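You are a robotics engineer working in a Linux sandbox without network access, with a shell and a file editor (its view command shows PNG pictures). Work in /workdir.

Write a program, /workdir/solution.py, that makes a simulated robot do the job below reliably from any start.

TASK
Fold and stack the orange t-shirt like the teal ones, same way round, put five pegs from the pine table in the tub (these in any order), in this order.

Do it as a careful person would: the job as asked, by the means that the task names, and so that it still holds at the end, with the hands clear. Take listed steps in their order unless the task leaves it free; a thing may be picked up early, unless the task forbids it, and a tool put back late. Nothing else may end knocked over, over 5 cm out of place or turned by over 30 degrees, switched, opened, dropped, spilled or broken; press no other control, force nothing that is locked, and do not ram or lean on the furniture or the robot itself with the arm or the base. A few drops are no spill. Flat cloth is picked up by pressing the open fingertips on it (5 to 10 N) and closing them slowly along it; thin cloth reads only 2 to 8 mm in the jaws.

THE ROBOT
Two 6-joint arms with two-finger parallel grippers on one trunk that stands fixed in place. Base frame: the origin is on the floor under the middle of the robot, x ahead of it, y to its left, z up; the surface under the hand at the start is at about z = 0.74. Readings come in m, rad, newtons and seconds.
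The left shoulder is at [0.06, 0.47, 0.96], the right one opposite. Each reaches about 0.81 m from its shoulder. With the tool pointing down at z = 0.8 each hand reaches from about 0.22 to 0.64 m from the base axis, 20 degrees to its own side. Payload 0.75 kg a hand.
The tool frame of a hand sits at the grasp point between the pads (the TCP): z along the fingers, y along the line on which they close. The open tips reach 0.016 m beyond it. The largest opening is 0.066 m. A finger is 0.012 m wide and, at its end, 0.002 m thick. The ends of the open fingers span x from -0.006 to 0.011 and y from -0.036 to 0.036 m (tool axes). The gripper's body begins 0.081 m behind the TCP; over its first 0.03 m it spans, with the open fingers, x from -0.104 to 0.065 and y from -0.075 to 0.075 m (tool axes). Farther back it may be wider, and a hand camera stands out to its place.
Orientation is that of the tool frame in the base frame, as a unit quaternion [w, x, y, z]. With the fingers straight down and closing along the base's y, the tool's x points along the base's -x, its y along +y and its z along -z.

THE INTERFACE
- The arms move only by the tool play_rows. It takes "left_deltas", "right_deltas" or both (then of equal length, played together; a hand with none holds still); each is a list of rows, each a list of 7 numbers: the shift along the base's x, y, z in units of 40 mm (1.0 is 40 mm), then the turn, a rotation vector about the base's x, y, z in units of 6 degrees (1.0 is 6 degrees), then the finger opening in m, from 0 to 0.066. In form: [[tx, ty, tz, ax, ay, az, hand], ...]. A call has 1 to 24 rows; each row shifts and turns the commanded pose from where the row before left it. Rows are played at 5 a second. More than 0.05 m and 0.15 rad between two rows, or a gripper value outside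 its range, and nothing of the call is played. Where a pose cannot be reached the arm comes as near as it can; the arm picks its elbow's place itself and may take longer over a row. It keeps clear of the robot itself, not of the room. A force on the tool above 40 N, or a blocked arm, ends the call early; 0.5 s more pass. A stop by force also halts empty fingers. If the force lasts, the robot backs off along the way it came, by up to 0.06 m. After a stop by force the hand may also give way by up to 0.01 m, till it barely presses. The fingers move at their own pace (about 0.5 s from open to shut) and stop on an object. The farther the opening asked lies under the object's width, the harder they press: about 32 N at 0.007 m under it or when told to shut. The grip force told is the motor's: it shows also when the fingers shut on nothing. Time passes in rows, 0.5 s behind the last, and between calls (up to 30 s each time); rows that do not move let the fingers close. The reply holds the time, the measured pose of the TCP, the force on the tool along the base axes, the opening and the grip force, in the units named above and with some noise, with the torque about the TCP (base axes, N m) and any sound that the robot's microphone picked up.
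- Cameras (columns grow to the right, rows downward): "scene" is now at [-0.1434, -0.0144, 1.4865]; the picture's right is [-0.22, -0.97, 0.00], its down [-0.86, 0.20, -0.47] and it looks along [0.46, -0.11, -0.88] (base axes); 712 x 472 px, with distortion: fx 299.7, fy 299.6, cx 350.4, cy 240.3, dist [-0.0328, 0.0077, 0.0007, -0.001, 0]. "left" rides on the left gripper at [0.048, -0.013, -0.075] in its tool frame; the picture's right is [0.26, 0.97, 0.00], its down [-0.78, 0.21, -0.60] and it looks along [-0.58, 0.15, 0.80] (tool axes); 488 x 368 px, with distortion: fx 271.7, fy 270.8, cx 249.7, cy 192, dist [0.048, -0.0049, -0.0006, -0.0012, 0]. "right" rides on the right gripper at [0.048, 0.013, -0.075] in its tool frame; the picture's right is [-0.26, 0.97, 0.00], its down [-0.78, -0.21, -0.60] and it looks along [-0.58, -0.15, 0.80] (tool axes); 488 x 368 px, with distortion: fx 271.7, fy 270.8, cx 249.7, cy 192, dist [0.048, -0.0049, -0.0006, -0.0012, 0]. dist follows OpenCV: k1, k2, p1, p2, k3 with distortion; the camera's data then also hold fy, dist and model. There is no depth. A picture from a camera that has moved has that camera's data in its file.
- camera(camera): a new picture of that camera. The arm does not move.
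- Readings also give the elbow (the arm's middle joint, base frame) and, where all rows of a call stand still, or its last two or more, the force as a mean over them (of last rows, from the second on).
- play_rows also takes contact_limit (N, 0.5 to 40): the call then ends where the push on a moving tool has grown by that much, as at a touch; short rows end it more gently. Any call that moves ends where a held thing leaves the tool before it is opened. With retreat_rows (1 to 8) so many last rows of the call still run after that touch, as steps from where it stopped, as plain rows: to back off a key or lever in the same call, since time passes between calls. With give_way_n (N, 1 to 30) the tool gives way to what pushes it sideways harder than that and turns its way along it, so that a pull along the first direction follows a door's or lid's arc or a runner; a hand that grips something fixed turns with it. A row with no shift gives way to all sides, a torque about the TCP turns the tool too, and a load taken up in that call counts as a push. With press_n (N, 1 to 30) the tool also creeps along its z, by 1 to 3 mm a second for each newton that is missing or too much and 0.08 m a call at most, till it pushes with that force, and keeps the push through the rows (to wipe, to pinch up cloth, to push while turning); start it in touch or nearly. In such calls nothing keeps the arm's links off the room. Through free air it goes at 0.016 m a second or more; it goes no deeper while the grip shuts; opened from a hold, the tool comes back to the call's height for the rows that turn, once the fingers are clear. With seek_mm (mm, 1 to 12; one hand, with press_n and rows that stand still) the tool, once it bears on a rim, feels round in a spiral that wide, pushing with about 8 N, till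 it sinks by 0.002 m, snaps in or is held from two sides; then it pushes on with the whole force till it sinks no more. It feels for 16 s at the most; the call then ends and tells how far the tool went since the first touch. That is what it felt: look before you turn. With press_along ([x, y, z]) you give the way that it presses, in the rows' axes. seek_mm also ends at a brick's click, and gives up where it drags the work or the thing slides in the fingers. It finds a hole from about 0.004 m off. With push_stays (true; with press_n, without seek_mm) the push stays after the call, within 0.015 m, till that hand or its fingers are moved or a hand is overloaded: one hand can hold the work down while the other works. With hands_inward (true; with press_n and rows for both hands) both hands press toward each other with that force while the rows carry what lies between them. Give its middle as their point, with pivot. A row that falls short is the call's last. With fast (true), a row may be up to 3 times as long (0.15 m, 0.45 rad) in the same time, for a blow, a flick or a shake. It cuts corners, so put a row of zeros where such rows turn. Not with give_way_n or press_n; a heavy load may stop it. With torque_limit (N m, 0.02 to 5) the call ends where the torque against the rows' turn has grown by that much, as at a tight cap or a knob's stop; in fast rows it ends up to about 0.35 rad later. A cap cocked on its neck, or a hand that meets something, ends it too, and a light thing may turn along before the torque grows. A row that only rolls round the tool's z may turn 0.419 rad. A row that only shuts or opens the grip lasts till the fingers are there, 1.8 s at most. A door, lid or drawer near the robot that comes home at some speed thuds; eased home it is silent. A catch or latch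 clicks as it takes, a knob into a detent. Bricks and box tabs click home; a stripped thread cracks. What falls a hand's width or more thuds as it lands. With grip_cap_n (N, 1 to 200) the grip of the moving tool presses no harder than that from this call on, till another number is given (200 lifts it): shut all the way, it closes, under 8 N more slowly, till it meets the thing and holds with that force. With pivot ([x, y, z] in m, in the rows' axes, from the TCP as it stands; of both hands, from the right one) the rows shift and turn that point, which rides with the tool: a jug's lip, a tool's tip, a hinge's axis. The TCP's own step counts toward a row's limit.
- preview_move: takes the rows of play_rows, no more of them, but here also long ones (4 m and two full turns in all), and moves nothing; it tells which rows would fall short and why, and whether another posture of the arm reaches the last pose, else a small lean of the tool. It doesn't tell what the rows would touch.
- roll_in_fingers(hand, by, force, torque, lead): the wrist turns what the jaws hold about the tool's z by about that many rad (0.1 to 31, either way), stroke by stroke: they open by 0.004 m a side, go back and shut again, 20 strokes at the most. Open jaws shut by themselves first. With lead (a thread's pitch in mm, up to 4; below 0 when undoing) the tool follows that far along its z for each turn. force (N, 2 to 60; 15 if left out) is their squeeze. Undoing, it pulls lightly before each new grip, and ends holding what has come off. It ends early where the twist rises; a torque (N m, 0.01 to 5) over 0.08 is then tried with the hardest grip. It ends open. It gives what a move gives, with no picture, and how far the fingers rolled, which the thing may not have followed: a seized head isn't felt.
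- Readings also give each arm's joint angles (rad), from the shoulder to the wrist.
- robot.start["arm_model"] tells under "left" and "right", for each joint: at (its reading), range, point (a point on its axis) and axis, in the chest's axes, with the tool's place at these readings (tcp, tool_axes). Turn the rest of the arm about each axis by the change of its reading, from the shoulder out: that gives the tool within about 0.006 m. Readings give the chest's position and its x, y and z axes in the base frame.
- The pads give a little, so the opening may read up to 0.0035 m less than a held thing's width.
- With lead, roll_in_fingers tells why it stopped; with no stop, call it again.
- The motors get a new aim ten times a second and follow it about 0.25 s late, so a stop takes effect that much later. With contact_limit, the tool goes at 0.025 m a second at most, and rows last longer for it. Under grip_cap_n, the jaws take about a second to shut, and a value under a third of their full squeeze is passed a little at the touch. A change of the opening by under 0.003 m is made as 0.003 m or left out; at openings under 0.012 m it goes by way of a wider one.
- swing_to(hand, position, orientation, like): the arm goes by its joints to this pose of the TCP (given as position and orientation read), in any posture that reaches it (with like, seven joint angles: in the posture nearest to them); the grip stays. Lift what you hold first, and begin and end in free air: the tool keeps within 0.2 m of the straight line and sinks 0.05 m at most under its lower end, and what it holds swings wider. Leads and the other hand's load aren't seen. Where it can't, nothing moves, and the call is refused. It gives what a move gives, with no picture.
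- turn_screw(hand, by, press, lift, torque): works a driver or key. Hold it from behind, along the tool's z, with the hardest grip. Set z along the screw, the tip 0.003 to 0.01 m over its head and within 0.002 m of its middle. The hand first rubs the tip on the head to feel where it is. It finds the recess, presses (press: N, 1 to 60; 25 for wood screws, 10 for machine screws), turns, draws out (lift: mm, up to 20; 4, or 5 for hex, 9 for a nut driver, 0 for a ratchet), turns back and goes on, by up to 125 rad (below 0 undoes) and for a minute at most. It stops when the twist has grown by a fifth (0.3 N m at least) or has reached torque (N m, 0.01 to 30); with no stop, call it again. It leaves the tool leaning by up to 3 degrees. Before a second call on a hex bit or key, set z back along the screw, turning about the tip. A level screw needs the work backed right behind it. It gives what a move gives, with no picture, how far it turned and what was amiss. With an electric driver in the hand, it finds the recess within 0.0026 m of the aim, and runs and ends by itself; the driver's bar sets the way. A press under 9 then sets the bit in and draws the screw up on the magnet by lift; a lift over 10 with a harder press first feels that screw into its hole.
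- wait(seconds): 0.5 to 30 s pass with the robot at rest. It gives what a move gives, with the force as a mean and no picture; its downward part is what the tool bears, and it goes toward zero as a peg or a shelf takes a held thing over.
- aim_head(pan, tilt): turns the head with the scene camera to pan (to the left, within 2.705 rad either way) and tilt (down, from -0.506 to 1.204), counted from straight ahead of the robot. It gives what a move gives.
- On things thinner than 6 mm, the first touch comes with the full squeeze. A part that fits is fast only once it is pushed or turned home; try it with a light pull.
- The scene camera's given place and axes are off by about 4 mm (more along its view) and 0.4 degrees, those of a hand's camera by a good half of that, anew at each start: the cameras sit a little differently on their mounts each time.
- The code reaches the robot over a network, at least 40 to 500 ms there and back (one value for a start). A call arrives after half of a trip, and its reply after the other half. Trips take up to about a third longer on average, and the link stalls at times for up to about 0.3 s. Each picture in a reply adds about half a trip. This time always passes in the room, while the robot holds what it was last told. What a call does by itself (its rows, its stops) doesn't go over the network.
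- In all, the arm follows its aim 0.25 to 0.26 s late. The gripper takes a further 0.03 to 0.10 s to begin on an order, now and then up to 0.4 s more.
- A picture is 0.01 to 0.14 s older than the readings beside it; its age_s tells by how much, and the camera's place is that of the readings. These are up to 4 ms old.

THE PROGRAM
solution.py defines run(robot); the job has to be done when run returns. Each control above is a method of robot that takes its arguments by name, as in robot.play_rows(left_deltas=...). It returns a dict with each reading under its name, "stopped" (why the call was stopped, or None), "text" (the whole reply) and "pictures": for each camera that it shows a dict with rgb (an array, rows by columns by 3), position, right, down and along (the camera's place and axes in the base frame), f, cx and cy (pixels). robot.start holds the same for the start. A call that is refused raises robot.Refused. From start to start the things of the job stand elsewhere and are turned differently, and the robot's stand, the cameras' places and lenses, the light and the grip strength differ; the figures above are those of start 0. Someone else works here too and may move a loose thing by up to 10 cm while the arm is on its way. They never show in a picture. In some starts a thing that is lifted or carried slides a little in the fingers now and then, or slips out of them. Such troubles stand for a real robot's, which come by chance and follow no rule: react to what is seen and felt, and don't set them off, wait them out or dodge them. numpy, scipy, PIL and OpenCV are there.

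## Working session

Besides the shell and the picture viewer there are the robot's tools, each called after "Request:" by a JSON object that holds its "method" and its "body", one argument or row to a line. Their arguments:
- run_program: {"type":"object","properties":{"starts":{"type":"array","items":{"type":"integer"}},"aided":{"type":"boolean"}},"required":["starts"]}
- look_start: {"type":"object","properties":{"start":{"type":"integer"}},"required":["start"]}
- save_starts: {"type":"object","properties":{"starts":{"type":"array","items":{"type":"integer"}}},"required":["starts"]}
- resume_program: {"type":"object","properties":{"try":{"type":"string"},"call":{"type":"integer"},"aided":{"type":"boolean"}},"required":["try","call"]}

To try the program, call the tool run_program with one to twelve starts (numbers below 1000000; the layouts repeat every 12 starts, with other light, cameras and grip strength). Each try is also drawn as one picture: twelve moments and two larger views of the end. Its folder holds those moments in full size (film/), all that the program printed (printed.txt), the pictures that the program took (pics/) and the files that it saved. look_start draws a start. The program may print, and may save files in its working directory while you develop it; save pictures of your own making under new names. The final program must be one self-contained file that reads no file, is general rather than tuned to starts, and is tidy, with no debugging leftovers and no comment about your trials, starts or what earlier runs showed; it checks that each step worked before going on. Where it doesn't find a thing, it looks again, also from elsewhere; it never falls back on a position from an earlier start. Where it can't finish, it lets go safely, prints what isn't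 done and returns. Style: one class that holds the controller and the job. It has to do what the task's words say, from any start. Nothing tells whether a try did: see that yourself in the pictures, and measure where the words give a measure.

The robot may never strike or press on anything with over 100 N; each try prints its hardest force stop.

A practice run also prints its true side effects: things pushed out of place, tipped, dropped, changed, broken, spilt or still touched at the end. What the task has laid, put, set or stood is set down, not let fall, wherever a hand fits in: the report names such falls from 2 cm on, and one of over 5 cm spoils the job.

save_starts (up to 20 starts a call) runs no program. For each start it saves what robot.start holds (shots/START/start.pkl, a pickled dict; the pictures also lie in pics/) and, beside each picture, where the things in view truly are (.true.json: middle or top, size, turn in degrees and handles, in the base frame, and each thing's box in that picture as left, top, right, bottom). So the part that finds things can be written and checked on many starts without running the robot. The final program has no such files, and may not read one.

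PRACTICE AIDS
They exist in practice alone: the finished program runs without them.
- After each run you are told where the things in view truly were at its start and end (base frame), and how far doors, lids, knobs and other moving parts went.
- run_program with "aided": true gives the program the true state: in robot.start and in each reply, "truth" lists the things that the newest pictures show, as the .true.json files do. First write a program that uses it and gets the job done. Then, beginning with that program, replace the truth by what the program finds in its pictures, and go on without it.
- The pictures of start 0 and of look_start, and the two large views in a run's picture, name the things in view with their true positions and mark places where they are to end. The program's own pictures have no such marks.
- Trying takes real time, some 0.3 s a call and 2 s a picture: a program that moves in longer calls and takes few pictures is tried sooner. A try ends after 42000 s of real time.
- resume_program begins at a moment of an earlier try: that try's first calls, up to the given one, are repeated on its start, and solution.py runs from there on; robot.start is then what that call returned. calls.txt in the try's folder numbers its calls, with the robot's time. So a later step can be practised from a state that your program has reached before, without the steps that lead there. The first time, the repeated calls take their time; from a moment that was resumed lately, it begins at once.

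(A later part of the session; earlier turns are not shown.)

```bash
cd /workdir; cat src/b_shirt.py
```

```text
    # ------------------------------------------------------------------ cloth handling

    def pinch(self, grips, force):
        """Presses open fingers on the cloth and shuts them. Returns where each hand found its place.

        A grip holds: point, height, facing, lean, width, anchor (the way to the finger that stays put,
        or 0) and outline with its heights (a piece of the cloth's edge to aim by). Without that edge
        in view, or with no cloth in the jaws, the hands come away again and the result is None.
        """
        def above(grip, rise, offset=0j):
            return xyz(grip['point'] + offset, grip['height'] + rise), tool(grip['facing'], grip['lean']), grip['width']

        low = {hand: grip['heights'][1] - grip['height'] + 0.024 for hand, grip in grips.items()}
        if not self.move({hand: [self.aim(hand, g['point'], 0.15, g['facing'], g['width'], g['lean']),
                                 above(g, low[hand] + 0.04), above(g, low[hand])] for hand, g in grips.items()}):
            return None
        offsets = {hand: self.peek(hand, 'orange', g['outline'], g['heights']) for hand, g in grips.items()}
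        if None in offsets.values():
            return None
        if max(map(abs, offsets.values())) > 0.004:
            self.move({hand: [above(g, low[hand] + 0.012, offsets[hand]), above(g, low[hand] - 0.004, offsets[hand])]
                       for hand, g in grips.items()})
        self.press({hand: (g['point'] + offsets[hand], g['height']) for hand, g in grips.items()}, force)
        paths = {}
        for hand, grip in grips.items():
            tip, rotation, width = self.command[hand]
            across = rotation.apply([0, width / 2, 0])
            across = np.r_[across[:2] * np.sign(dot(flat(across), grip['anchor'])), -abs(across[2])]
            paths[hand] = [(tip + f * across, rotation, width * (1 - f) * (width * (1 - f) > 0.0124))
                           for f in (0.16, 0.32, 0.48, 0.64, 0.8, 0.92, 1, 1)]
        self.move(paths)
        for _ in range(2):
            self.move({hand: [self.shifted(hand, opening=width) for width in (self.opening(hand) + 0.0032, 0, 0)]
                       for hand in grips if self.state[hand + '_gripper_force'] < 16})
        self.move({hand: [self.shifted(hand, up=0.004 - self.lag(hand)[2])] * 2 for hand in grips})
        if self.holds_cloth(*grips):
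            return offsets
        self.let_go(*grips)
        return None

    def holds_cloth(self, *hands):
        return min(map(self.opening, hands)) > 0.0008

    def let_go(self, *hands, opening=0.03):
        """Opens the fingers and draws them back along their length."""
        self.move({hand: [self.shifted(hand, opening=opening)] for hand in hands})
        paths = {}
        for hand in hands:
            tip, rotation, _ = self.command[hand]
            paths[hand] = [(tip - rotation.apply([0, 0, 0.06]), rotation, opening)]
        self.move(paths, 0.025)

    def slide(self, hand, start, goal, facing, width, height, force):
        """Drags something over the table with the fingertips."""
        lean = self.lean_for(hand, max(start, goal, key=lambda z: abs(z - SHOULDER[hand])), (height - 0.02, 0.06))
        self.go(hand, self.aim(hand, start, 0.12, facing, width, lean),
                *[(xyz(start, height + rise), tool(facing, lean), width) for rise in (0.07, 0.035)])
        self.press({hand: (start, height)}, force)
        self.go(hand, self.shifted(hand, goal - flat(self.command[hand][0])), step=0.015)
        self.go(hand, self.lifted(hand, 0.07))

    # ------------------------------------------------------------------ finding the shirts

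    def find(self, view, name, corners, heights, slack, near=None):
        """The frame and the swelling of an outline, sought on the whole table or near a frame; or None."""
        if near is None:
            turns, points = np.arange(-48, 49, 6), self.grid(0.52 - 0.15j, 0.36, 0.7, 0.006)
        else:
            middle = place(near, (corners.real.min() + corners.real.max()) / 2)
            turns, points = np.degrees(np.angle(near[1])) + np.arange(-28, 29, 4), self.grid(middle, 0.3, 0.3, 0.006)
        frame, cover = self.search(self.mask(view, name, points, np.mean(heights)), points, corners, np.radians(turns))
        frame, sizes, match = self.fit(view, name, frame, corners, heights, slack)
        self.note(f'find {cover:.2f} {match:.2f}')
        return (frame, sizes) if cover > 0.4 and match > 0.25 else None

    def find_shirt(self, view, folded):
        """The shirt, of which the sides in `folded` are folded in."""
        def slack(points, normals):
            fold = np.any([normals.imag * side > 0.99 for side in (0, *folded)], axis=0)
            return [fold, fold * (1 - points.real / CORNER), (normals.real < -0.99) & (len(folded) == 2)]

        halves = [STRIP if side in folded else FLAT for side in (1, -1)]
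        return self.find(view, 'orange', both_sides(*halves), (0.003, 0.008 if folded else 0.004), slack)

    def find_packet(self, view, near, base=0.0):
        return self.find(view, 'orange', both_sides(PACKET), (base + 0.008, base + 0.02), packet_slack, near)

    def find_pile(self, view, near=None):
        return self.find(view, 'teal', both_sides(PACKET), (0.008, 0.034), packet_slack, near)

    def see_shirt(self, folded):
        view, (frame, sizes) = self.locate('the orange shirt', 'right', self.find_shirt, folded)
        return view, frame, sizes

    # ------------------------------------------------------------------ folding the sides

    def bring_shirt(self, folded, best_place):
        """Slides the shirt by its two ends till it lies where `best_place` wants it, and tells how it lies."""
        for attempt in range(4):
            view, frame, sizes = self.see_shirt(folded)
            goal = best_place(frame)
            ends = ((0.1, 0.38, 0.002), (0.36, 0.08, 0.008))[::-1 if local(frame, goal[0]).real > 0.005 else 1]
            self.note('goal', frame, goal)
            if attempt == 3 or all(abs(place(goal, at) - place(frame, at)) < 0.016 for at, _, _ in ends):
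                return view, frame, sizes
            for at, pivot, height in ends:
                start, target = place(frame, at), place(goal, at)
                if abs(target - start) > 0.01:
                    self.slide('right', start, target, frame[1] * 1j, 0.02, height, 7)
                    direction = unit((target - place(frame, pivot)) / (at - pivot))
                    frame = (target - direction * at, direction)

    def edge_grip(self, frame, side, edge, inward, outline):
        """A grip just inside an edge of one side; the edge is given as if on the left."""
        V = self.V
        inward = frame[1] * mirror(inward, side)
        point, facing = place(frame, mirror(edge, side)) + inward * (V['w'] / 2 + V['in']), inward * 1j * side
        return dict(point=point, height=0.002, facing=facing, width=V['w'], anchor=inward, heights=(0.003, 0.003),
                    lean=self.lean_for('right', point, (-0.015, 0.06), along=facing), outline=place(frame, half(outline, side)))

    def cuff_grip(self, frame, side):
        return self.edge_grip(frame, side, (CUFF_LOW + CUFF_HIGH) / 2, 0.5 - 0.866j, [0.2 + HEM, ARMPIT, CUFF_LOW, CUFF_HIGH])

    def stray_grip(self, view, frame, side):
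        """A grip on cloth that still lies well outside the fold of that side, or None."""
        points = self.grid(0.23 + 1j * (HALF_WIDTH + 0.1), 0.23, 0.1, 0.004)
        outside = 0.004 * (self.mask(view, 'orange', place(frame, mirror(points, side)), 0.01) > 0).sum(axis=1)
        k = 6 + np.argmax(np.convolve(outside, np.ones(13), 'valid'))
        edge = points[k - 6:k + 7:3, 0] + 1j * outside[k - 6:k + 7:3]
        self.note(f'stray {side} u={edge[2].real:.2f} {outside[k - 3:k + 4].mean():.3f}')
        return self.edge_grip(frame, side, edge[2], -1j, edge) if outside[k - 3:k + 4].mean() > 0.032 else None

    def lay_over(self, frame, side, grip, force):
        """Pinches an edge and lays it across that side's fold. False if it got no hold."""
        V = self.V
        offsets = self.pinch({'right': grip}, force)
        if offsets is None:
            return False
        held = local(frame, grip['point'] + grip['anchor'] * grip['width'] / 2)
        goal = place(frame, np.conj(held) + 2j * side * V['line'] + V['du']) + offsets['right']
        start, over = flat(self.command['right'][0]), -1j * side * frame[1]
        top, end = V['H'][side > 0] * min(1, 0.4 + abs(goal - start) / 0.3), V['end'][side > 0]
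        turn = np.angle(frame[1] ** 2 / grip['facing'] ** 2)
        if not self.go('right', (xyz(start, 0.018), self.command['right'][1], 0)) or not self.holds_cloth('right'):
            self.let_go('right')
            return False
        path = []
        for f in (0.05, 0.12, 0.2, 0.3, 0.42, 0.55, 0.7, 0.85, 1):
            point = start + (goal - start) * f + frame[1] * V['bow'][side > 0] * np.sin(np.pi * f)
            height = np.interp(f, [0, 0.12, 0.3, 0.55, 1], [0.018, 0.8 * top, top, top, end])
            path.append(self.aim('right', point, height, grip['facing'] * np.exp(1j * turn * f), 0,
                                 grip['lean'] * (1 - f) - over * V['lean'] * f))
        if not self.go('right', *path, step=0.047):
            self.let_go('right')
            return True
        self.note('laid', frame)
        self.go('right', self.shifted('right', up=0.5 * np.clip(self.lag('right')[2], -0.012, 0.012), opening=V['ro']))
        sweep = V['sweep'] * over * np.exp(1j * side * V['sdir'])
        facing, height = grip['facing'] * np.exp(1j * turn), self.command['right'][0][2] - TABLE
        self.go('right', self.aim('right', goal + sweep, height + 0.002, facing, V['ro'], -over * V['lean']), step=0.02)
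        self.go('right', *[self.aim('right', goal + sweep + over * on, height + rise, facing, width, -over * V['lean'])
                           for on, rise, width in ((0.008, 0.012, 0.03), (0.016, 0.024, 0.05), (0.02, 0.07, 0.05))], step=0.025)
        return True

    def fold_side(self, side, folded):
        """Folds one more side in, and then whatever is left lying outside its fold."""
        def cuff_in_reach(frame):
            for _ in range(40):
                if abs(self.cuff_grip(frame, side)['point'] - SHOULDER['right']) > 0.685:
                    frame = (frame[0] - (0.005 if frame[0].real > 0.255 else 0.005j), frame[1])
            return frame

        _, frame, _ = self.bring_shirt(folded, cuff_in_reach)
        grip = self.cuff_grip(frame, side)
        for attempt in range(4):
            if self.lay_over(frame, side, grip, 9 + attempt):
                folded = folded | {side}
            view, frame, _ = self.see_shirt(folded)
            self.note('side', frame)
            grip = self.stray_grip(view, frame, side) if side in folded else self.cuff_grip(frame, side)
            if grip is None:
                return
        raise RuntimeError('a side of the shirt would not stay folded in')

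    # ------------------------------------------------------------------ folding the hem up

    def hem_place(self, frame):
        """The nearest frame at which the left hand reaches both the hem and the place where it is laid."""
        direction = np.exp(1j * np.clip(np.angle(frame[1]), 0, 0.16))
        origin = place(frame, 0.36) - 0.36 * direction
        origin += direction * max(0, self.V['x0'] - place((origin, direction), 0.09j).real)
        for _ in range(60):
            laid = origin + direction * ((self.V['collar'] - origin.real) / direction.real - 0.045 + 0.07j)
            if abs(origin + direction * (0.03 + 0.07j) - SHOULDER['left']) < 0.645 and abs(laid - SHOULDER['left']) < 0.675:
                break
            origin += 0.005j
        return origin, direction

    def hem_grip(self, frame, sizes, hand, inset):
        V, side, (wide, taper, longer) = self.V, SIDE[hand], sizes
        inward, corner = -1j * side * frame[1], -np.clip(longer, -0.02, 0.01) + 1j * (HALF_WIDTH + wide + taper)
        point = place(frame, mirror(corner + inset, side)) + inward * (V['hL'] - V['hw'] / 2)
        lean = self.lean_for(hand, point, (-0.01, 0.07), 0.44 * inward, along=inward)
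        return dict(point=point, height=0.002 + V['hw'] / 2 * np.sin(abs(lean)), facing=frame[1], width=V['hw'], anchor=0j, lean=lean,
                    heights=(0.005, 0.01), outline=place(frame, half([corner.real + 0.02j, corner, corner + 0.07], side)))

    def fold_hem(self):
        """Both hands take the hem, draw the shirt nearer by it and lay it on the shoulders."""
        V = self.V
        for attempt in range(4):
            view, frame, sizes = self.bring_shirt({1, -1}, self.hem_place)
            self.note('strip', frame)
            grips = {hand: self.hem_grip(frame, sizes, hand, V['hu'] + 0.005 * attempt * (1 - 1j)) for hand in HANDS}
            offsets = self.pinch(grips, 9 + attempt)
            if offsets is not None:
                if self.move({hand: [self.shifted(hand, 0.01 * frame[1], 0.03)] for hand in HANDS}, 0.02) and self.holds_cloth(*HANDS):
                    break
                self.let_go(*HANDS)
        else:
            raise RuntimeError('the hem could not be gripped')
        held = {hand: local(frame, grip['point'] + offsets[hand]).imag for hand, grip in grips.items()}

        def carry(*stops):
            """A stop holds the place along the shirt, the height and how far the fingers point inward."""
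            return self.move({hand: [(tip + np.clip(self.lag(hand), -0.02, 0.02) * V['comp'], rotation, 0) for tip, rotation, _ in (
                self.aim(hand, place(frame, u + 1j * held[hand]), height, frame[1], 0, -1j * SIDE[hand] * frame[1] * lean)
                for u, height, lean in stops)] for hand in HANDS}, 0.03)

        points, normals = border(both_sides(STRIP[1:] + [0.33 + 1j * sizes[0], 1j * sizes[0], 0, 0]), 0.005)
        points, normals = place(frame, points), frame[1] * normals
        points += normals * self.edges(view, 'orange', points, normals, 0.006, 0.025)
        known = ~np.isnan(points)
        back = (V['hx'] - frame[0].real) / frame[1].real
        drawn = frame[1] * min(0, back + V['collar'] - V['hx'] - NECK.real)
        kept = carry((max(back, 0.01), 0.13, 0.55)) and carry((back, V['top'], V['tl']))
        drift, seen = self.offset(self.photo('scene'), 'orange', points[known] + drawn, normals[known], (0.006, 0.006), 0.04)
        self.note('top', (frame[0] + drawn, frame[1]), drift / frame[1], seen / frame[1])
        frame = (frame[0] + drawn + drift * (len(seen) >= 5), frame[1])
        kept = kept and carry((0.215, 0.175, 0.5), (0.295, 0.12, 0.42), (0.35, 0.065, 0.38)) and carry((V['ue'] - 0.005 * attempt, 0.03, 0.38))
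        if V['hs']:
            self.move({hand: [self.shifted(hand, opening=0.013)] for hand in HANDS})
            self.move({hand: [self.aim(hand, flat(self.command[hand][0]) + V['hs'] * frame[1], self.command[hand][0][2] - TABLE, frame[1], 0.013, -0.38j * SIDE[hand] * frame[1])] for hand in HANDS}, 0.02)
        self.let_go(*HANDS, opening=0.025)
        if not kept:
            print('The hem slipped before it was laid down.')
        return frame

    # ------------------------------------------------------------------ stacking

    def route(self, start, heading, pile, end):
        """The crease's way, straight on and then round to the right onto the pile from behind.

        The shirt follows the hand like a trailer. Gives places, headings and the distances gone.
        """
        V = self.V
        radius, trail = V['R'], V['trail']
        first = start + heading * (V['run'] - trail - 1j * radius)
        for straight in np.arange(V['straight'], 0.055, -0.01):
            second = end + pile[1] * (trail + straight + 1j * radius)
            if abs(second - SHOULDER['right']) + np.hypot(radius, trail) < 0.67:
                break
        across = unit(second - first)
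        away = heading * (across / heading) ** np.linspace(0, 1, 20)
        home = across * (-pile[1] / across) ** np.linspace(0, 1, 20)
        points = np.r_[start, first + away * (trail + 1j * radius), second + home * (trail + 1j * radius), end]
        return points, np.r_[heading, away, home, -pile[1]], np.r_[0, np.cumsum(np.abs(np.diff(points)))]

    def sight_crease(self, name, frame, sizes, facing, heights):
        """How far from where it is expected the right hand finds a crease, looking down on each end of it."""
        corner, offsets = CREASE - sizes[1] + 1j * (HALF_WIDTH + sizes[0]), []
        self.go('right', self.lifted('right', 0.12))
        for side in (-1, 1):
            point = place(frame, mirror(corner + 0.012, side))
            self.go('right', *[self.aim('right', point, heights[1] + rise, facing, OPEN) for rise in (0.08, 0.035)], step=0.045)
            offsets.append(self.peek('right', name, place(frame, half([corner - 0.05j, corner, corner + 0.06], side)), heights))
        return np.mean([offset or 0j for offset in offsets])

    def grip_crease(self, frame, sizes, facing, base, attempt):
        """Pinches the middle of the crease and lifts it. Gives how far along `facing` from it the hand is, or None."""
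        heights = (base + 0.008, base + 0.025)
        middle = CREASE - sizes[1] + 1j * (self.sight_crease('orange', frame, sizes, facing, heights) / frame[1]).imag
        point = place(frame, middle + 0.01 + 0.004 * attempt)
        grip = dict(point=point, height=base + 0.004, facing=facing, width=0.05, anchor=0j, heights=heights,
                    lean=self.lean_for('right', point, (-0.015, 0.08)), outline=place(frame, middle + np.array([-0.06j, 0.06j])))
        if not self.pinch({'right': grip}, 10 + attempt):
            return None
        aside = dot(flat(self.measured('right')[0]) - point, facing)
        if self.go('right', self.lifted('right', base + 0.025), step=0.02) and self.holds_cloth('right'):
            return aside
        self.let_go('right')
        return None

    def tow(self, way, start, end):
        """Draws the held crease along a stretch of its way. False if it is lost."""
        points, headings, gone = way
        (flip, turn, climb), run, total = self.V['uh'], self.V['run'], gone[-1]
        heights = ([0, 0.04, 0.1, run, run + 0.08, total - 0.48, total - 0.36, total - 0.12, total],
                   [0.06, 0.085, flip, flip, turn, turn, climb, climb, self.V['eh']])
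        lag = flat(np.clip(self.lag('right'), -0.01, 0.01))
        path = [self.aim('right', np.interp(d, gone, points) + lag, np.interp(d, *heights), 1j * np.interp(d, gone, headings), 0)
                for d in np.linspace(start, end, int((end - start) / 0.03) + 2)[1:]]
        return self.go('right', *path, step=0.047) and self.holds_cloth('right')

    def stack(self, frame):
        """Draws the folded shirt by its crease over itself, so that the collar comes up, and onto the pile."""
        V, done, base = self.V, 0.0, 0.0
        for attempt in range(4):
            view, (frame, sizes) = self.locate('the folded shirt', 'right', self.find_packet, frame, base)
            if not done:
                pile, pile_sizes = self.find_pile(view) or self.locate('the teal pile', 'right', self.find_pile)[1]
                self.note('packet', frame, pile)
                offset = self.sight_crease('teal', pile, pile_sizes, -1j * pile[1], (0.008, 0.034))
            heading = -frame[1] if done else frame[1]
            aside = self.grip_crease(frame, sizes, 1j * heading, base, attempt)
            if aside is None:
                continue
            if not done:
                end = place(pile, CREASE - sizes[1] - pile_sizes[1] + V['eu'] - 1j * aside) + offset
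                self.note(f'aside {aside:.3f} end {local(pile, end):.3f}')
                points, headings, gone = self.route(flat(self.command['right'][0]), heading, pile, end)
                self.go('right', self.shifted('right', -V['back'] * heading, 0.035))
            for stage, until in enumerate((V['run'], gone[21], gone[-1] - 0.13, gone[-1])):
                if until > done and not self.tow((points, headings, gone), done, until):
                    break
                done = max(done, until)
                self.note('carry')
                now = stage == 1 and self.find_pile(self.photo('scene'), pile)
                if now and abs(place(now[0], MIDDLE) - place(pile, MIDDLE)) > 0.02:
                    share = np.clip((gone - done) / 0.15, 0, 1)
                    points = points + share * (place(now[0], local(pile, points)) - points)
                    headings, pile = headings * (now[0][1] / pile[1]) ** share, now[0]
            self.let_go('right', opening=0.035)
            if done == gone[-1]:
                return pile
            distances = np.arange(0, gone[-1], 0.01)
            lost = distances[np.argmin(np.abs(np.interp(distances, gone, points) - flat(self.command['right'][0])))]
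            if lost > 0.2:
                done, direction, crease = lost, -unit(np.interp(lost, gone, headings)), np.interp(lost, gone, points)
                frame, base = (crease - CREASE * direction, direction), PILE_TOP * (lost > gone[-1] - LENGTH)
        raise RuntimeError('the folded shirt could not be brought onto the pile')

    def check_stack(self, pile):
        frame, sizes, match = self.fit(self.survey(), 'orange', pile, both_sides(PACKET), (0.05, 0.058), packet_slack)
        error = local(pile, place(frame, MIDDLE)) - MIDDLE
        self.note(f'stacked {error:.3f} {np.round(sizes, 3)} {np.degrees(np.angle(frame[1] / pile[1])):.1f} {match:.2f}')
        self.note('end', pile)
        if match < 0.25 or abs(error) > 0.03:
            raise RuntimeError('the shirt does not lie square on the pile')

    def shirt(self):
        self.fold_side(-1, set())
        self.fold_side(1, {-1})
        self.check_stack(self.stack(self.fold_hem()))
```

```bash
cd /workdir; cat src/c_pegs.py src/z_dev.py; cat ed.py; cat rep.py
```

```text
    # ------------------------------------------------------------------ the pegs

    def find_pegs(self, view, tub, centre=0.52 + 0.1j, half_x=0.36, half_y=0.75, pitch=0.002):
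        """The frames of the pegs outside the tub that the picture shows around a place, the nearest first."""
        points = self.grid(centre, half_x, half_y, pitch)
        mask = (self.mask(view, 'blue', points, PEG_HEIGHT * 0.6) > 0).astype(np.uint8)
        mask = cv2.morphologyEx(mask, cv2.MORPH_CLOSE, np.ones((int(0.006 / pitch),) * 2))
        count, labels = cv2.connectedComponents(mask)
        pegs = []
        for blob in (points[labels == k] for k in range(1, count)):
            at = local(tub, blob.mean())
            if not 0.0004 < len(blob) * pitch ** 2 < 0.007 or max(abs(at.real), abs(at.imag)) < 0.065:
                continue
            direction = np.sqrt(unit(((blob - blob.mean()) ** 2).sum()))
            low, high = np.percentile(local((blob.mean(), direction), blob).real, [1, 99])
            if high - low > 0.4 * PEG_LENGTH:
                pegs.append((blob.mean() + direction * (low + high) / 2, direction))
        return sorted(pegs, key=lambda peg: abs(peg[0] - centre))

    def find_tub(self, view):
        points = self.grid(0.5 + 0.2j, 0.36, 0.5, 0.005)
        mask = self.mask(view, 'white', points, TUB_HEIGHT / 2)
        mask[self.mask(view, 'blue', points, TUB_HEIGHT / 2) > 0] = 0.5
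        frame, cover = self.search(mask, points, 1.15 * TUB, np.radians(np.arange(0, 90, 10)), 6)
        frame, _, match = self.fit(view, 'white', frame, TUB, (0.0, TUB_HEIGHT))
        self.note(f'scene tub {frame[0]:.3f} {cover:.2f} {match:.2f}')
        return frame if match > 0.55 else None

    def holds_peg(self):
        return self.command['left'][2] == 0 and 0.005 < self.opening('left') < 0.03

    def take_peg(self, peg, tub):
        """Picks up the peg at or near this frame with the left hand and lifts it. False if it didn't."""
        def over(height, opening):
            facing = peg[1] * np.sign(dot(peg[1], peg[0] - SHOULDER['left']))
            clear_of_trunk = np.interp(peg[0].real, [0.2, 0.25], [-0.35, 0]) + 0j
            return xyz(peg[0], height), tool(facing, self.lean_for('left', peg[0], (-0.015, 0.06), clear_of_trunk)), opening

        self.go('left', self.lifted('left', 0.12), over(0.12, OPEN), step=0.045)
        for _ in range(4):
            self.go('left', over(0.075, OPEN), over(0.05, OPEN))
            seen = self.find_pegs(self.photo('left'), tub, peg[0], 0.15, 0.15, 0.001)
            self.note(f'peg {len(seen)} {seen and np.round((seen[0][0] - peg[0]) * 1000)}')
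            if not seen:
                return False
            moved, peg = abs(seen[0][0] - peg[0]), seen[0]
            if moved < 0.022:
                break
        tilt, outward = abs(over(0, 0)[1].apply([0, 1, 0])[2]), unit(peg[0] - SHOULDER['left'])
        if tilt > 0.4:
            self.slide('left', peg[0] + 0.028 * outward, SHOULDER['left'] + 0.62 * outward, outward, 0.03, 0.004, 0)
            return False
        opening = 0.05 - 0.02 * tilt
        self.go('left', over(0.055, opening), over(0.028, opening))
        tip, rotation, _ = over(0.004 + tilt * opening / 2, opening)
        self.go('left', (tip + self.lag('left') * [0.4, 0.4, 1], rotation, opening), step=0.015)
        self.go('left', *[self.shifted('left', up=-tilt * opening / 4, opening=0)] * 3)
        gripped = self.holds_peg()
        self.go('left', self.shifted('left', opening=0 if gripped else opening))
        self.go('left', self.shifted('left', up=0.03), self.lifted('left', 0.09))
        return gripped and self.holds_peg()

    def set_peg(self, centre, outward, facing, count):
        """Lowers the peg into its place in the tub till it touches or the fingers are at the rim, and lets go."""
        slot, height = ((0.026, 0.014), (0.002, 0.014), (-0.016, 0.018), (0.022, 0.028), (0.0, 0.028))[count]
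        point = centre + outward * slot
        lean = self.lean_for('left', point, (0.0, 0.09), 0.25 * outward * (slot > 0.01))
        rotation, tilt = tool(facing, lean), dot(lean, outward)
        room = TUB_SIDE / 2 + slot - 0.012 * np.cos(tilt)
        height = max(height, TUB_HEIGHT - room / np.tan(tilt + FINGER_WEDGE) + 0.012 * np.sin(tilt) + self.V['th'])
        if not self.go('left', *[(xyz(point, h), rotation, 0) for h in (0.095, 0.065)]):
            return False
        for h in (height + 0.015, height):
            push = self.state['left_contact_force'][2]
            self.go('left', (xyz(point, h) + self.lag('left') * [0.5, 0.5, 1], rotation, 0), step=0.02)
            if self.state['stopped'] or self.state['left_contact_force'][2] > max(push, 4) + 3:
                break
        self.go('left', self.shifted('left', opening=self.opening('left') + 0.008))
        self.go('left', self.shifted('left', 0.008 * unit(point - SHOULDER['left']), 0.085), step=0.025)
        return True

    def store_peg(self, tub, count):
        """Sets the held peg into the tub beside or on those that are there. False if it didn't."""
        for attempt in range(3):
            outward = tub[1] * 1j ** round(np.angle((tub[0] - SHOULDER['left']) / tub[1]) / (np.pi / 2))
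            facing = max(1j * outward, -1j * outward, key=lambda way: dot(way, tub[0] - SHOULDER['left']))
            self.go('left', self.aim('left', tub[0] + 0.055 * facing - 0.02 * outward, 0.105, facing, 0, 0.25 * outward), step=0.045)
            if not self.holds_peg():
                return False
            offset, seen = self.offset(self.photo('left'), 'white', *border(place((tub[0], facing), TUB[:4]), 0.005), (0.0, TUB_HEIGHT), 0.035)
            ahead = (dot(seen, facing) > 0.7).sum()
            self.note(f'tub {np.round(offset * 1000)} {ahead} {len(seen) - ahead}')
            sure = min(ahead, len(seen) - ahead) >= 5
            if (sure or attempt) and self.set_peg(tub[0] + offset * sure, outward, facing, count):
                return True
            self.go('left', self.lifted('left', 0.1), self.aim('left', 0.3 + 0.5j, 0.1, 1, 0), step=0.045)
            tub = self.find_tub(self.photo('scene')) or tub
        raise RuntimeError('a peg could not be set into the tub')

    def pegs(self):
        count, left = 0, None
        for _ in range(14):
            view, tub = self.locate('the tub', 'left', self.find_tub)
            loose = self.find_pegs(view, tub)
            if left is not None and len(loose) > left:
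                count -= any(abs(peg[0] - tub[0]) < 0.15 for peg in loose)
            if count == 5:
                return
            loose = loose or self.locate('one more peg', 'left', self.find_pegs, tub)[1]
            stored = self.take_peg(min(loose, key=lambda peg: abs(peg[0] - SHOULDER['left'])), tub) and self.store_peg(tub, count)
            count, left = count + stored, len(loose) - 1 if stored else None
        raise RuntimeError(f'only {count} pegs are in the tub')

    # ------------------------------------------------------------------ the job

    def put_down(self):
        """Lowers whatever the hands still hold and lets go of it."""
        for hand in HANDS:
            if self.command[hand][2] == 0:
                self.go(hand, self.shifted(hand, up=TABLE + 0.015 - self.command[hand][0][2]), step=0.01, contact_limit=10)
                self.let_go(hand)

    def run(self):
        for name, step in (('folding and stacking the shirt', self.shirt), ('putting five pegs in the tub', self.pegs)):
            try:
                step()
            except (RuntimeError, self.robot.Refused) as trouble:
                print(f'Not done: {name}; {trouble}.')
                self.put_down()
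        self.park(*HANDS)


import time
LOG = open('log.txt', 'w')
def say(*a): print(*a, file=LOG, flush=True)
def cz(z, k=3): return f'({z.real:.{k}f},{z.imag:.{k}f})'
def cf(f): return f'{cz(f[0])}@{np.degrees(np.angle(f[1])):.1f}'
class Budget(BaseException): pass
class Spy:
    def __init__(s, robot): s.robot, s.start, s.Refused, s.n, s.truth, s.t0 = robot, robot.start, robot.Refused, 0, {}, time.time()
    def __getattr__(s, name):
        def call(*a, **k):
            if name != 'preview_move': s.n += 1
            if s.n > 480 or time.time() - s.t0 > 4500: raise Budget()
            r = getattr(s.robot, name)(*a, **k)
            for t in r.get('truth') or []:
                s.truth[t['name'] + ('2' if t['name'].startswith('folded') and t['centre'][2] > 0.76 else '')] = t
            return r
        return call
class Dev(Job):
    V = {}
    def park(s, *hands):
        a = s.adrift & set(hands); super().park(*hands)
        for h in a: say('   SWING', h, np.round(s.lag(h) * 1e3), s.state[h + '_joint angles'], s.state['stopped'])
    def move(s, paths, step=0.04, **o):
        import sys
        ok = super().move(paths, step, **o); f = sys._getframe(1)
        while f.f_code.co_name in ('go', 'carry', '<lambda>'): f = f.f_back
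        for h in paths:
            r = s.state; z = s.measured(h)[1].apply([0, 0, 1])
            say(f"{f.f_code.co_name:9.9s} #{s.robot.n} t={r['time_s']:.0f}/{time.time()-s.robot.t0:.0f} {h[0]} tip={np.round(s.measured(h)[0]-[0,0,TABLE],3).tolist()} lag={np.round(s.lag(h)*1e3).astype(int).tolist()} L={np.degrees(np.arccos(min(1, -z[2]))):.0f} F={np.round(r[h+'_contact_force']).astype(int).tolist()} o={r[h+'_opening']*1e3:.1f} g={r[h+'_gripper_force']:.0f} {r['stopped'] or ''}".replace(', ', ','))
        for l in s.state['text'].split('\n') if paths else ():
            if 'short' in l or 'sound' in l or 'heard' in l: say('   !!', l[:200])
        return ok
    def offset(s, view, name, points, normals, *a, **k):
        e, seen = super().offset(view, name, points, normals, *a, **k); N = np.c_[seen.real, seen.imag]
        say('   PEEK', f'#{s.robot.n}', view['camera'], name, len(points), np.round(np.linalg.eigvalsh(N.T @ N)).astype(int).tolist(), cz(e * 1e3, 1)); return e, seen
    def find(s, view, name, *a, **k):
        r = super().find(view, name, *a, **k)
        say('   FIND', f'#{s.robot.n}', view['camera'], name, *((cf(r[0]), 'mid', cz(place(r[0], MIDDLE)), np.round(r[1] * 1e3).tolist()) if r else ['None']), s.q); return r
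    def note(s, tag, frame=None, *more):
        if tag.startswith('find'): s.q = tag[5:]; return
        if tag == 'carry':
            say('   SNAP carry', s.robot.n + 1); s.photo('scene'); frame = s.pile
        if tag == 'laid': say('   SNAP laid', s.robot.n + 1, cf(frame)); s.photo('scene')
        if frame is None: say('   NOTE', f'#{s.robot.n}', tag); return
        if tag == 'goal': say('   GOAL', cf(more[0])); return
        if tag == 'top': say('   SNAP', tag, s.robot.n, cf(frame), 'drift', cz(more[0] * 1e3, 0))
        t = s.robot.truth.get('orange t-shirt')
        uv = lambda p: cz(local(frame, complex(*p[:2])))[:-1] + f',{p[2]-TABLE:.3f})'
        if t: say('   SHIRT', tag, 'own', *map(uv, t['own_corners']), 'neck', uv(t['neck']), f"top {t['top_z']-TABLE:.3f} mid", uv(t['centre']))
        if tag in ('end', 'packet') and t: say('   CORNERS', tag, *map(uv, t['corners']))
        if tag == 'end':
            for k, t in s.robot.truth.items():
                if k.startswith('folded'): say('   PILE', uv(t['centre']), round(t['yaw'] + 90 - np.degrees(np.angle(frame[1])), 1))
            s.find_packet(s.watch('right', place(frame, MIDDLE), PILE_TOP, 0.38, frame[1]), frame, PILE_TOP)
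        if tag in ('strip', 'packet'):
            s.watch('right', place(frame, MIDDLE if tag == 'packet' else 0.21), 0.01, 0.46 if tag == 'strip' else 0.36, frame[1])
            say('   SNAP', tag, s.robot.n, cf(frame))
        if tag == 'strip': s.park('right')
        if tag == 'packet':
            s.pile = pile = more[0]; s.find_pile(s.watch('right', place(pile, MIDDLE), PILE_TOP, 0.38, pile[1]), pile)
def run(robot):
    n = START.get(tuple(robot.start['right_position']))
    job = Dev(Spy(robot)); job.V = variant(n); say(n, job.V); job.V = {**BASE, **job.V}
    job.adrift.add('left')
    try: getattr(job, job.V.get('only', 'run'))()
    except Budget: say('BUDGET')
def edit(path, *pairs):
    s=open(path).read()
    for a,b in zip(pairs[::2],pairs[1::2]):
        if isinstance(a,tuple):
            assert s.count(a[0])==1,(s.count(a[0]),a[0]); i=s.index(a[0]); k=s.index(a[1],i+1) if a[1] else len(s); s=s[:i]+b+s[k:]
        else:
            assert s.count(a)==1,(s.count(a),a); s=s.replace(a,b)
    open(path,'w').write(s)
# compact report of a run's logs: rep.py prefix what
import re,glob,sys,numpy as np
P=lambda l:[np.array(eval(x)) for x in re.findall(r'\([-\d.]+,[-\d.]+,[-\d.]+\)',l)]
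i=lambda *a:','.join(f'{x*1e3:.0f}' for x in a)
for d in sorted(glob.glob(f'runs/{sys.argv[1]}_start*'),key=lambda s:int(s.split('start')[1])):
    L=open(d+'/log.txt').read().split('\n'); n=d.split('start')[1]; g=lambda k:[l for l in L if k in l]; out=[]
    try:
      if sys.argv[2]=='end':
        c=np.array(P(g('CORNERS end')[-1])); pl=max(g('PILE'),key=lambda l:P(l)[0][2]); p=P(pl)[0]; s=g('SHIRT end')[-1]; o=P(s)
        z=(c[:,0]-p[0]+1j*(c[:,1]-p[1]))*np.exp(-1j*np.radians(float(pl.split()[-1]))); u=np.sort(z.real); v=np.sort(z.imag)
        near,far=z[np.argsort(z.real)[:2]],z[np.argsort(z.real)[2:]]
        out=[f'pile {i(p[0]-.3375,p[1])} {pl.split()[-1]}','edges near/far/r/l',i(u[:2].mean()+.1145,u[2:].mean()-.1,v[:2].mean()+.0945,v[2:].mean()-.0945),f'rot {np.degrees(np.angle(far.mean()-near.mean())):.0f}','size',i(u[2:].mean()-u[:2].mean(),v[2:].mean()-v[:2].mean()),'top',i(float(s.split('top ')[1].split()[0])-.042),'hem-neck',i(o[0][0]-o[4][0],o[1][0]-o[4][0]),'neck v',i(o[4][1]-p[1]),'|',g('scene orange')[-1].split(')')[-1]]
      if sys.argv[2]=='grip':
        cur={'l':None,'r':None}
        for l in L:
            m=re.match(r'(\w+) +#(\d+) t=\S+ (\w) .* o=([\d.]+) g=([-\d.]+)',l)
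            if not m: continue
            f,_,h,o,gf=m.groups()
            if 'peg' in f: break
            if float(o)<9.9 and (cur[h] or f=='pinch'):
                if cur[h] is None: cur[h]=[h]; out.append(cur[h])
                if f=='pinch': cur[h].append(f'{o}/{gf}')
            else: cur[h]=None
        out=[c[0]+'>'.join(c[1:]) for c in out]
      if sys.argv[2]=='top':
        s=g('SHIRT strip')[-1]; t=g('SHIRT top')[-1]; k=g('SHIRT packet')[-1]; a,b,c=P(s),P(t),P(k)
        out=['true',i(*(b[4]-a[4])[:2]),'seen',g('SNAP top')[-1].split('drift')[1],re.findall(r'\[.*\]',[l for l in g('PEEK') if 'scene' in l][0])[0],'neck',i(*a[4][:2]),'| hem-neck',i(*(c[0]-c[4])[:2]),i(*(c[1]-c[4])[:2]),'neck',i(*c[4][:2]),'corners',*[i(*x[:2]) for x in P(g('CORNERS packet')[-1])]]
      if sys.argv[2]=='side':
        for k,l in enumerate(L):
            if 'SHIRT laid' in l: out.append('| z'+re.findall(r'tip=\[.*?,.*?,(.*?)\]',L[k+1])[0][3:]+'/'+re.findall(r'tip=\[.*?,.*?,(.*?)\]',L[k+2])[0][3:]+' o'+re.findall(r' o=([\d.]+)',L[k+2])[0])
            if 'SHIRT side' in l or 'SHIRT slid' in l:
                f=[x for x in L[k-2:k] if 'FIND' in x][-1]; o=P(l); out+=[l.split()[1][:2],re.findall(r'\[.*\]',f)[0].replace('.0','').replace(' ',''),'hem',i(o[0][1],o[1][1]),'cuff',i(o[3][1],o[2][1]),'neck',i(*o[4][:2])]
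    except Exception as e: out.append(repr(e))
    print(n,*out)
```

```bash
cd /workdir; for s in 12 13 14 15 16 17 18 19 20 21 22 23; do echo == $s; awk '/SNAP strip/{f=1} f&&/^(press|pinch)/&&/ r tip/{print} /SNAP top/{exit}' runs/017_start$s/log.txt | sed -E 's/ t=[0-9/]+//; s/ L=[0-9]+//' | cut -c1-110 | tail -n +2; done
```

```text
== 12
pinch     #56 r tip=[0.302,-0.257,0.033] lag=[1,4,-3] F=[-6,-3,7] o=49.6 g=0 
press     #57 r tip=[0.304,-0.252,0.013] lag=[-1,1,-5] F=[-10,-8,12] o=49.9 g=1 
pinch     #58 r tip=[0.307,-0.25,0.004] lag=[-3,-2,-7] F=[-6,-6,14] o=8.7 g=4 
pinch     #59 r tip=[0.308,-0.248,0.005] lag=[-4,-3,-8] F=[-6,-3,12] o=6.5 g=12 
pinch     #60 r tip=[0.308,-0.248,0.005] lag=[-4,-3,-8] F=[-2,-1,1] o=5.6 g=15 
pinch     #61 r tip=[0.305,-0.248,0.015] lag=[-1,-3,-5] F=[9,5,-12] o=5.3 g=14 
== 13
pinch     #62 r tip=[0.282,-0.261,0.032] lag=[7,4,-2] F=[5,-1,6] o=49.9 g=0 
press     #63 r tip=[0.292,-0.256,0.013] lag=[0,0,-4] F=[-8,-6,7] o=49.9 g=0 
press     #64 r tip=[0.293,-0.255,0.011] lag=[-1,-1,-5] F=[-8,-5,7] o=49.9 g=0 
press     #65 r tip=[0.293,-0.255,0.008] lag=[-1,-1,-4] F=[-8,-6,6] o=49.9 g=0 
press     #66 r tip=[0.293,-0.255,0.008] lag=[-1,-1,-7] F=[-7,-7,16] o=49.9 g=0 
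pinch     #68 r tip=[0.295,-0.251,-0.001] lag=[-3,-5,-9] F=[-9,-4,16] o=5.1 g=19 
pinch     #69 r tip=[0.291,-0.252,0.007] lag=[1,-4,-4] F=[9,4,-11] o=4.7 g=18 
== 14
pinch     #72 r tip=[0.271,-0.273,0.035] lag=[10,2,-5] F=[6,1,6] o=49.9 g=0 
press     #73 r tip=[0.284,-0.272,0.014] lag=[0,1,-8] F=[-7,-2,7] o=49.9 g=0 
press     #74 r tip=[0.285,-0.271,0.011] lag=[0,1,-7] F=[-5,-4,9] o=49.9 g=0 
press     #75 r tip=[0.285,-0.271,0.011] lag=[0,1,-9] F=[-11,-5,13] o=49.4 g=0 
pinch     #76 r tip=[0.287,-0.269,0.002] lag=[-2,-1,-11] F=[-12,-5,16] o=6.7 g=6 
pinch     #77 r tip=[0.287,-0.269,0.003] lag=[-2,-2,-11] F=[0,0,2] o=3.6 g=24 
pinch     #78 r tip=[0.284,-0.269,0.017] lag=[1,-1,-10] F=[11,4,-10] o=3.6 g=24 
== 15
pinch     #71 r tip=[0.281,-0.265,0.035] lag=[7,4,-5] F=[4,1,6] o=49.7 g=0 
press     #72 r tip=[0.289,-0.259,0.013] lag=[2,0,-7] F=[-10,-12,20] o=50.0 g=1 
pinch     #73 r tip=[0.292,-0.257,0.005] lag=[-1,-3,-9] F=[-9,-7,16] o=4.5 g=22 
pinch     #75 r tip=[0.289,-0.256,0.014] lag=[2,-3,-5] F=[5,4,-12] o=4.5 g=22 
== 16
pinch     #68 r tip=[0.276,-0.265,0.04] lag=[7,3,-10] F=[2,-1,6] o=49.9 g=0 
press     #69 r tip=[0.286,-0.255,0.021] lag=[0,-6,-20] F=[-15,-3,30] o=48.4 g=0 
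press     #70 r tip=[0.285,-0.256,0.02] lag=[1,-5,-15] F=[-3,4,-4] o=49.5 g=0 
press     #71 r tip=[0.289,-0.255,0.018] lag=[-3,-6,-18] F=[-10,-2,30] o=48.4 g=0 
press     #72 r tip=[0.288,-0.257,0.017] lag=[-2,-4,-14] F=[0,3,-3] o=49.1 g=0 
press     #73 r tip=[0.289,-0.256,0.015] lag=[-3,-5,-17] F=[-11,-3,27] o=48.4 g=0 
pinch     #74 r tip=[0.29,-0.259,0.003] lag=[-4,-2,-16] F=[-13,-7,25] o=4.3 g=33 
pinch     #75 r tip=[0.282,-0.261,0.016] lag=[4,0,-9] F=[9,5,-12] o=4.3 g=33 
== 17
pinch     #55 r tip=[0.279,-0.26,0.039] lag=[-1,3,-9] F=[-4,-1,6] o=49.6 g=0 
press     #56 r tip=[0.278,-0.257,0.012] lag=[0,1,-10] F=[-10,-13,22] o=49.8 g=1 
press     #57 r tip=[0.278,-0.256,0.014] lag=[0,0,-9] F=[-1,-1,-9] o=49.6 g=0 
press     #58 r tip=[0.279,-0.255,0.012] lag=[-2,-1,-13] F=[-13,-11,24] o=49.0 g=0 
press     #59 r tip=[0.278,-0.256,0.013] lag=[0,0,-9] F=[0,0,-9] o=49.6 g=0 
press     #60 r tip=[0.279,-0.255,0.012] lag=[0,0,8] F=[0,-1,4] o=49.3 g=0 stopped in row 1 (right hand): the 
pinch     #61 r tip=[0.282,-0.253,0.003] lag=[-3,-1,6] F=[-9,-4,20] o=3.2 g=33 
pinch     #62 r tip=[0.282,-0.253,0.003] lag=[-3,-2,4] F=[-11,-8,23] o=3.2 g=33 
== 18
pinch     #51 r tip=[0.314,-0.266,0.035] lag=[2,3,-5] F=[-8,-3,6] o=49.9 g=0 
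press     #52 r tip=[0.317,-0.264,0.013] lag=[0,2,-7] F=[-12,-9,13] o=49.9 g=1 
pinch     #53 r tip=[0.319,-0.261,0.005] lag=[-2,0,-10] F=[-10,-7,14] o=5.0 g=21 
pinch     #54 r tip=[0.317,-0.26,0.017] lag=[0,-1,-8] F=[9,4,-10] o=4.7 g=20 
== 19
pinch     #56 r tip=[0.294,-0.285,0.034] lag=[7,6,-4] F=[3,3,7] o=49.6 g=0 
press     #57 r tip=[0.304,-0.278,0.013] lag=[-1,2,-6] F=[-9,-7,9] o=49.6 g=0 
press     #58 r tip=[0.304,-0.278,0.013] lag=[-1,1,-8] F=[-10,-10,17] o=50.0 g=1 
pinch     #59 r tip=[0.307,-0.274,0.005] lag=[-4,-2,-10] F=[-9,-4,19] o=7.5 g=5 
pinch     #60 r tip=[0.307,-0.274,0.006] lag=[-4,-3,-11] F=[0,0,4] o=4.8 g=31 
pinch     #61 r tip=[0.304,-0.275,0.017] lag=[0,-2,-7] F=[6,4,-10] o=4.8 g=32 
== 20
pinch     #68 r tip=[0.279,-0.271,0.03] lag=[9,4,0] F=[4,0,6] o=50.0 g=0 
press     #69 r tip=[0.29,-0.266,0.014] lag=[1,1,-3] F=[-9,-4,7] o=50.0 g=0 
press     #70 r tip=[0.291,-0.266,0.012] lag=[0,0,-3] F=[-7,-6,8] o=50.0 g=0 
press     #71 r tip=[0.291,-0.266,0.012] lag=[0,0,-5] F=[-10,-11,22] o=50.0 g=0 
press     #72 r tip=[0.291,-0.264,0.014] lag=[0,-2,-5] F=[3,-1,-9] o=50.0 g=0 
press     #73 r tip=[0.292,-0.265,0.012] lag=[-1,-1,-8] F=[-13,-10,25] o=49.3 g=0 
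pinch     #74 r tip=[0.294,-0.263,0.004] lag=[0,0,8] F=[0,3,0] o=5.2 g=15 stopped in row 8 (right hand): the f
pinch     #75 r tip=[0.294,-0.264,0.003] lag=[0,0,8] F=[0,2,0] o=5.0 g=16 
pinch     #76 r tip=[0.295,-0.263,0.002] lag=[-1,0,5] F=[-8,-4,20] o=5.0 g=16 
== 21
pinch     #72 r tip=[0.285,-0.274,0.036] lag=[7,1,-6] F=[4,1,6] o=50.0 g=0 
press     #73 r tip=[0.295,-0.271,0.013] lag=[-1,-2,-8] F=[-9,-4,8] o=50.0 g=0 
press     #74 r tip=[0.296,-0.271,0.011] lag=[-1,-2,-8] F=[-8,-4,8] o=50.0 g=0 
press     #75 r tip=[0.296,-0.271,0.01] lag=[-1,-2,-9] F=[-8,-3,7] o=50.0 g=0 
press     #76 r tip=[0.296,-0.271,0.009] lag=[-1,-1,-10] F=[-11,-6,19] o=49.7 g=0 
pinch     #77 r tip=[0.299,-0.269,0.0] lag=[-4,-3,-12] F=[-6,-4,15] o=4.7 g=27 
pinch     #78 r tip=[0.294,-0.27,0.014] lag=[1,-3,-9] F=[10,5,-12] o=4.0 g=24 
== 22
pinch     #69 r tip=[0.286,-0.263,0.037] lag=[8,5,-7] F=[4,0,6] o=50.1 g=0 
press     #70 r tip=[0.297,-0.258,0.013] lag=[0,1,-9] F=[-6,-5,7] o=50.1 g=0 
press     #71 r tip=[0.297,-0.258,0.012] lag=[-1,1,-10] F=[-9,-9,15] o=50.3 g=0 
pinch     #73 r tip=[0.3,-0.253,0.004] lag=[-3,-3,-13] F=[-6,-6,18] o=4.9 g=28 
pinch     #74 r tip=[0.296,-0.254,0.018] lag=[1,-3,-10] F=[9,5,-12] o=4.7 g=28 
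== 23
pinch     #59 r tip=[0.293,-0.266,0.035] lag=[5,4,-5] F=[3,2,7] o=49.6 g=0 
press     #60 r tip=[0.299,-0.263,0.012] lag=[1,3,-6] F=[-14,-13,20] o=49.8 g=1 
pinch     #65 r tip=[0.305,-0.258,0.005] lag=[-5,-2,-9] F=[-9,-6,15] o=4.8 g=23 
pinch     #66 r tip=[0.301,-0.258,0.016] lag=[-1,-3,-7] F=[8,5,-10] o=4.6 g=23 
```

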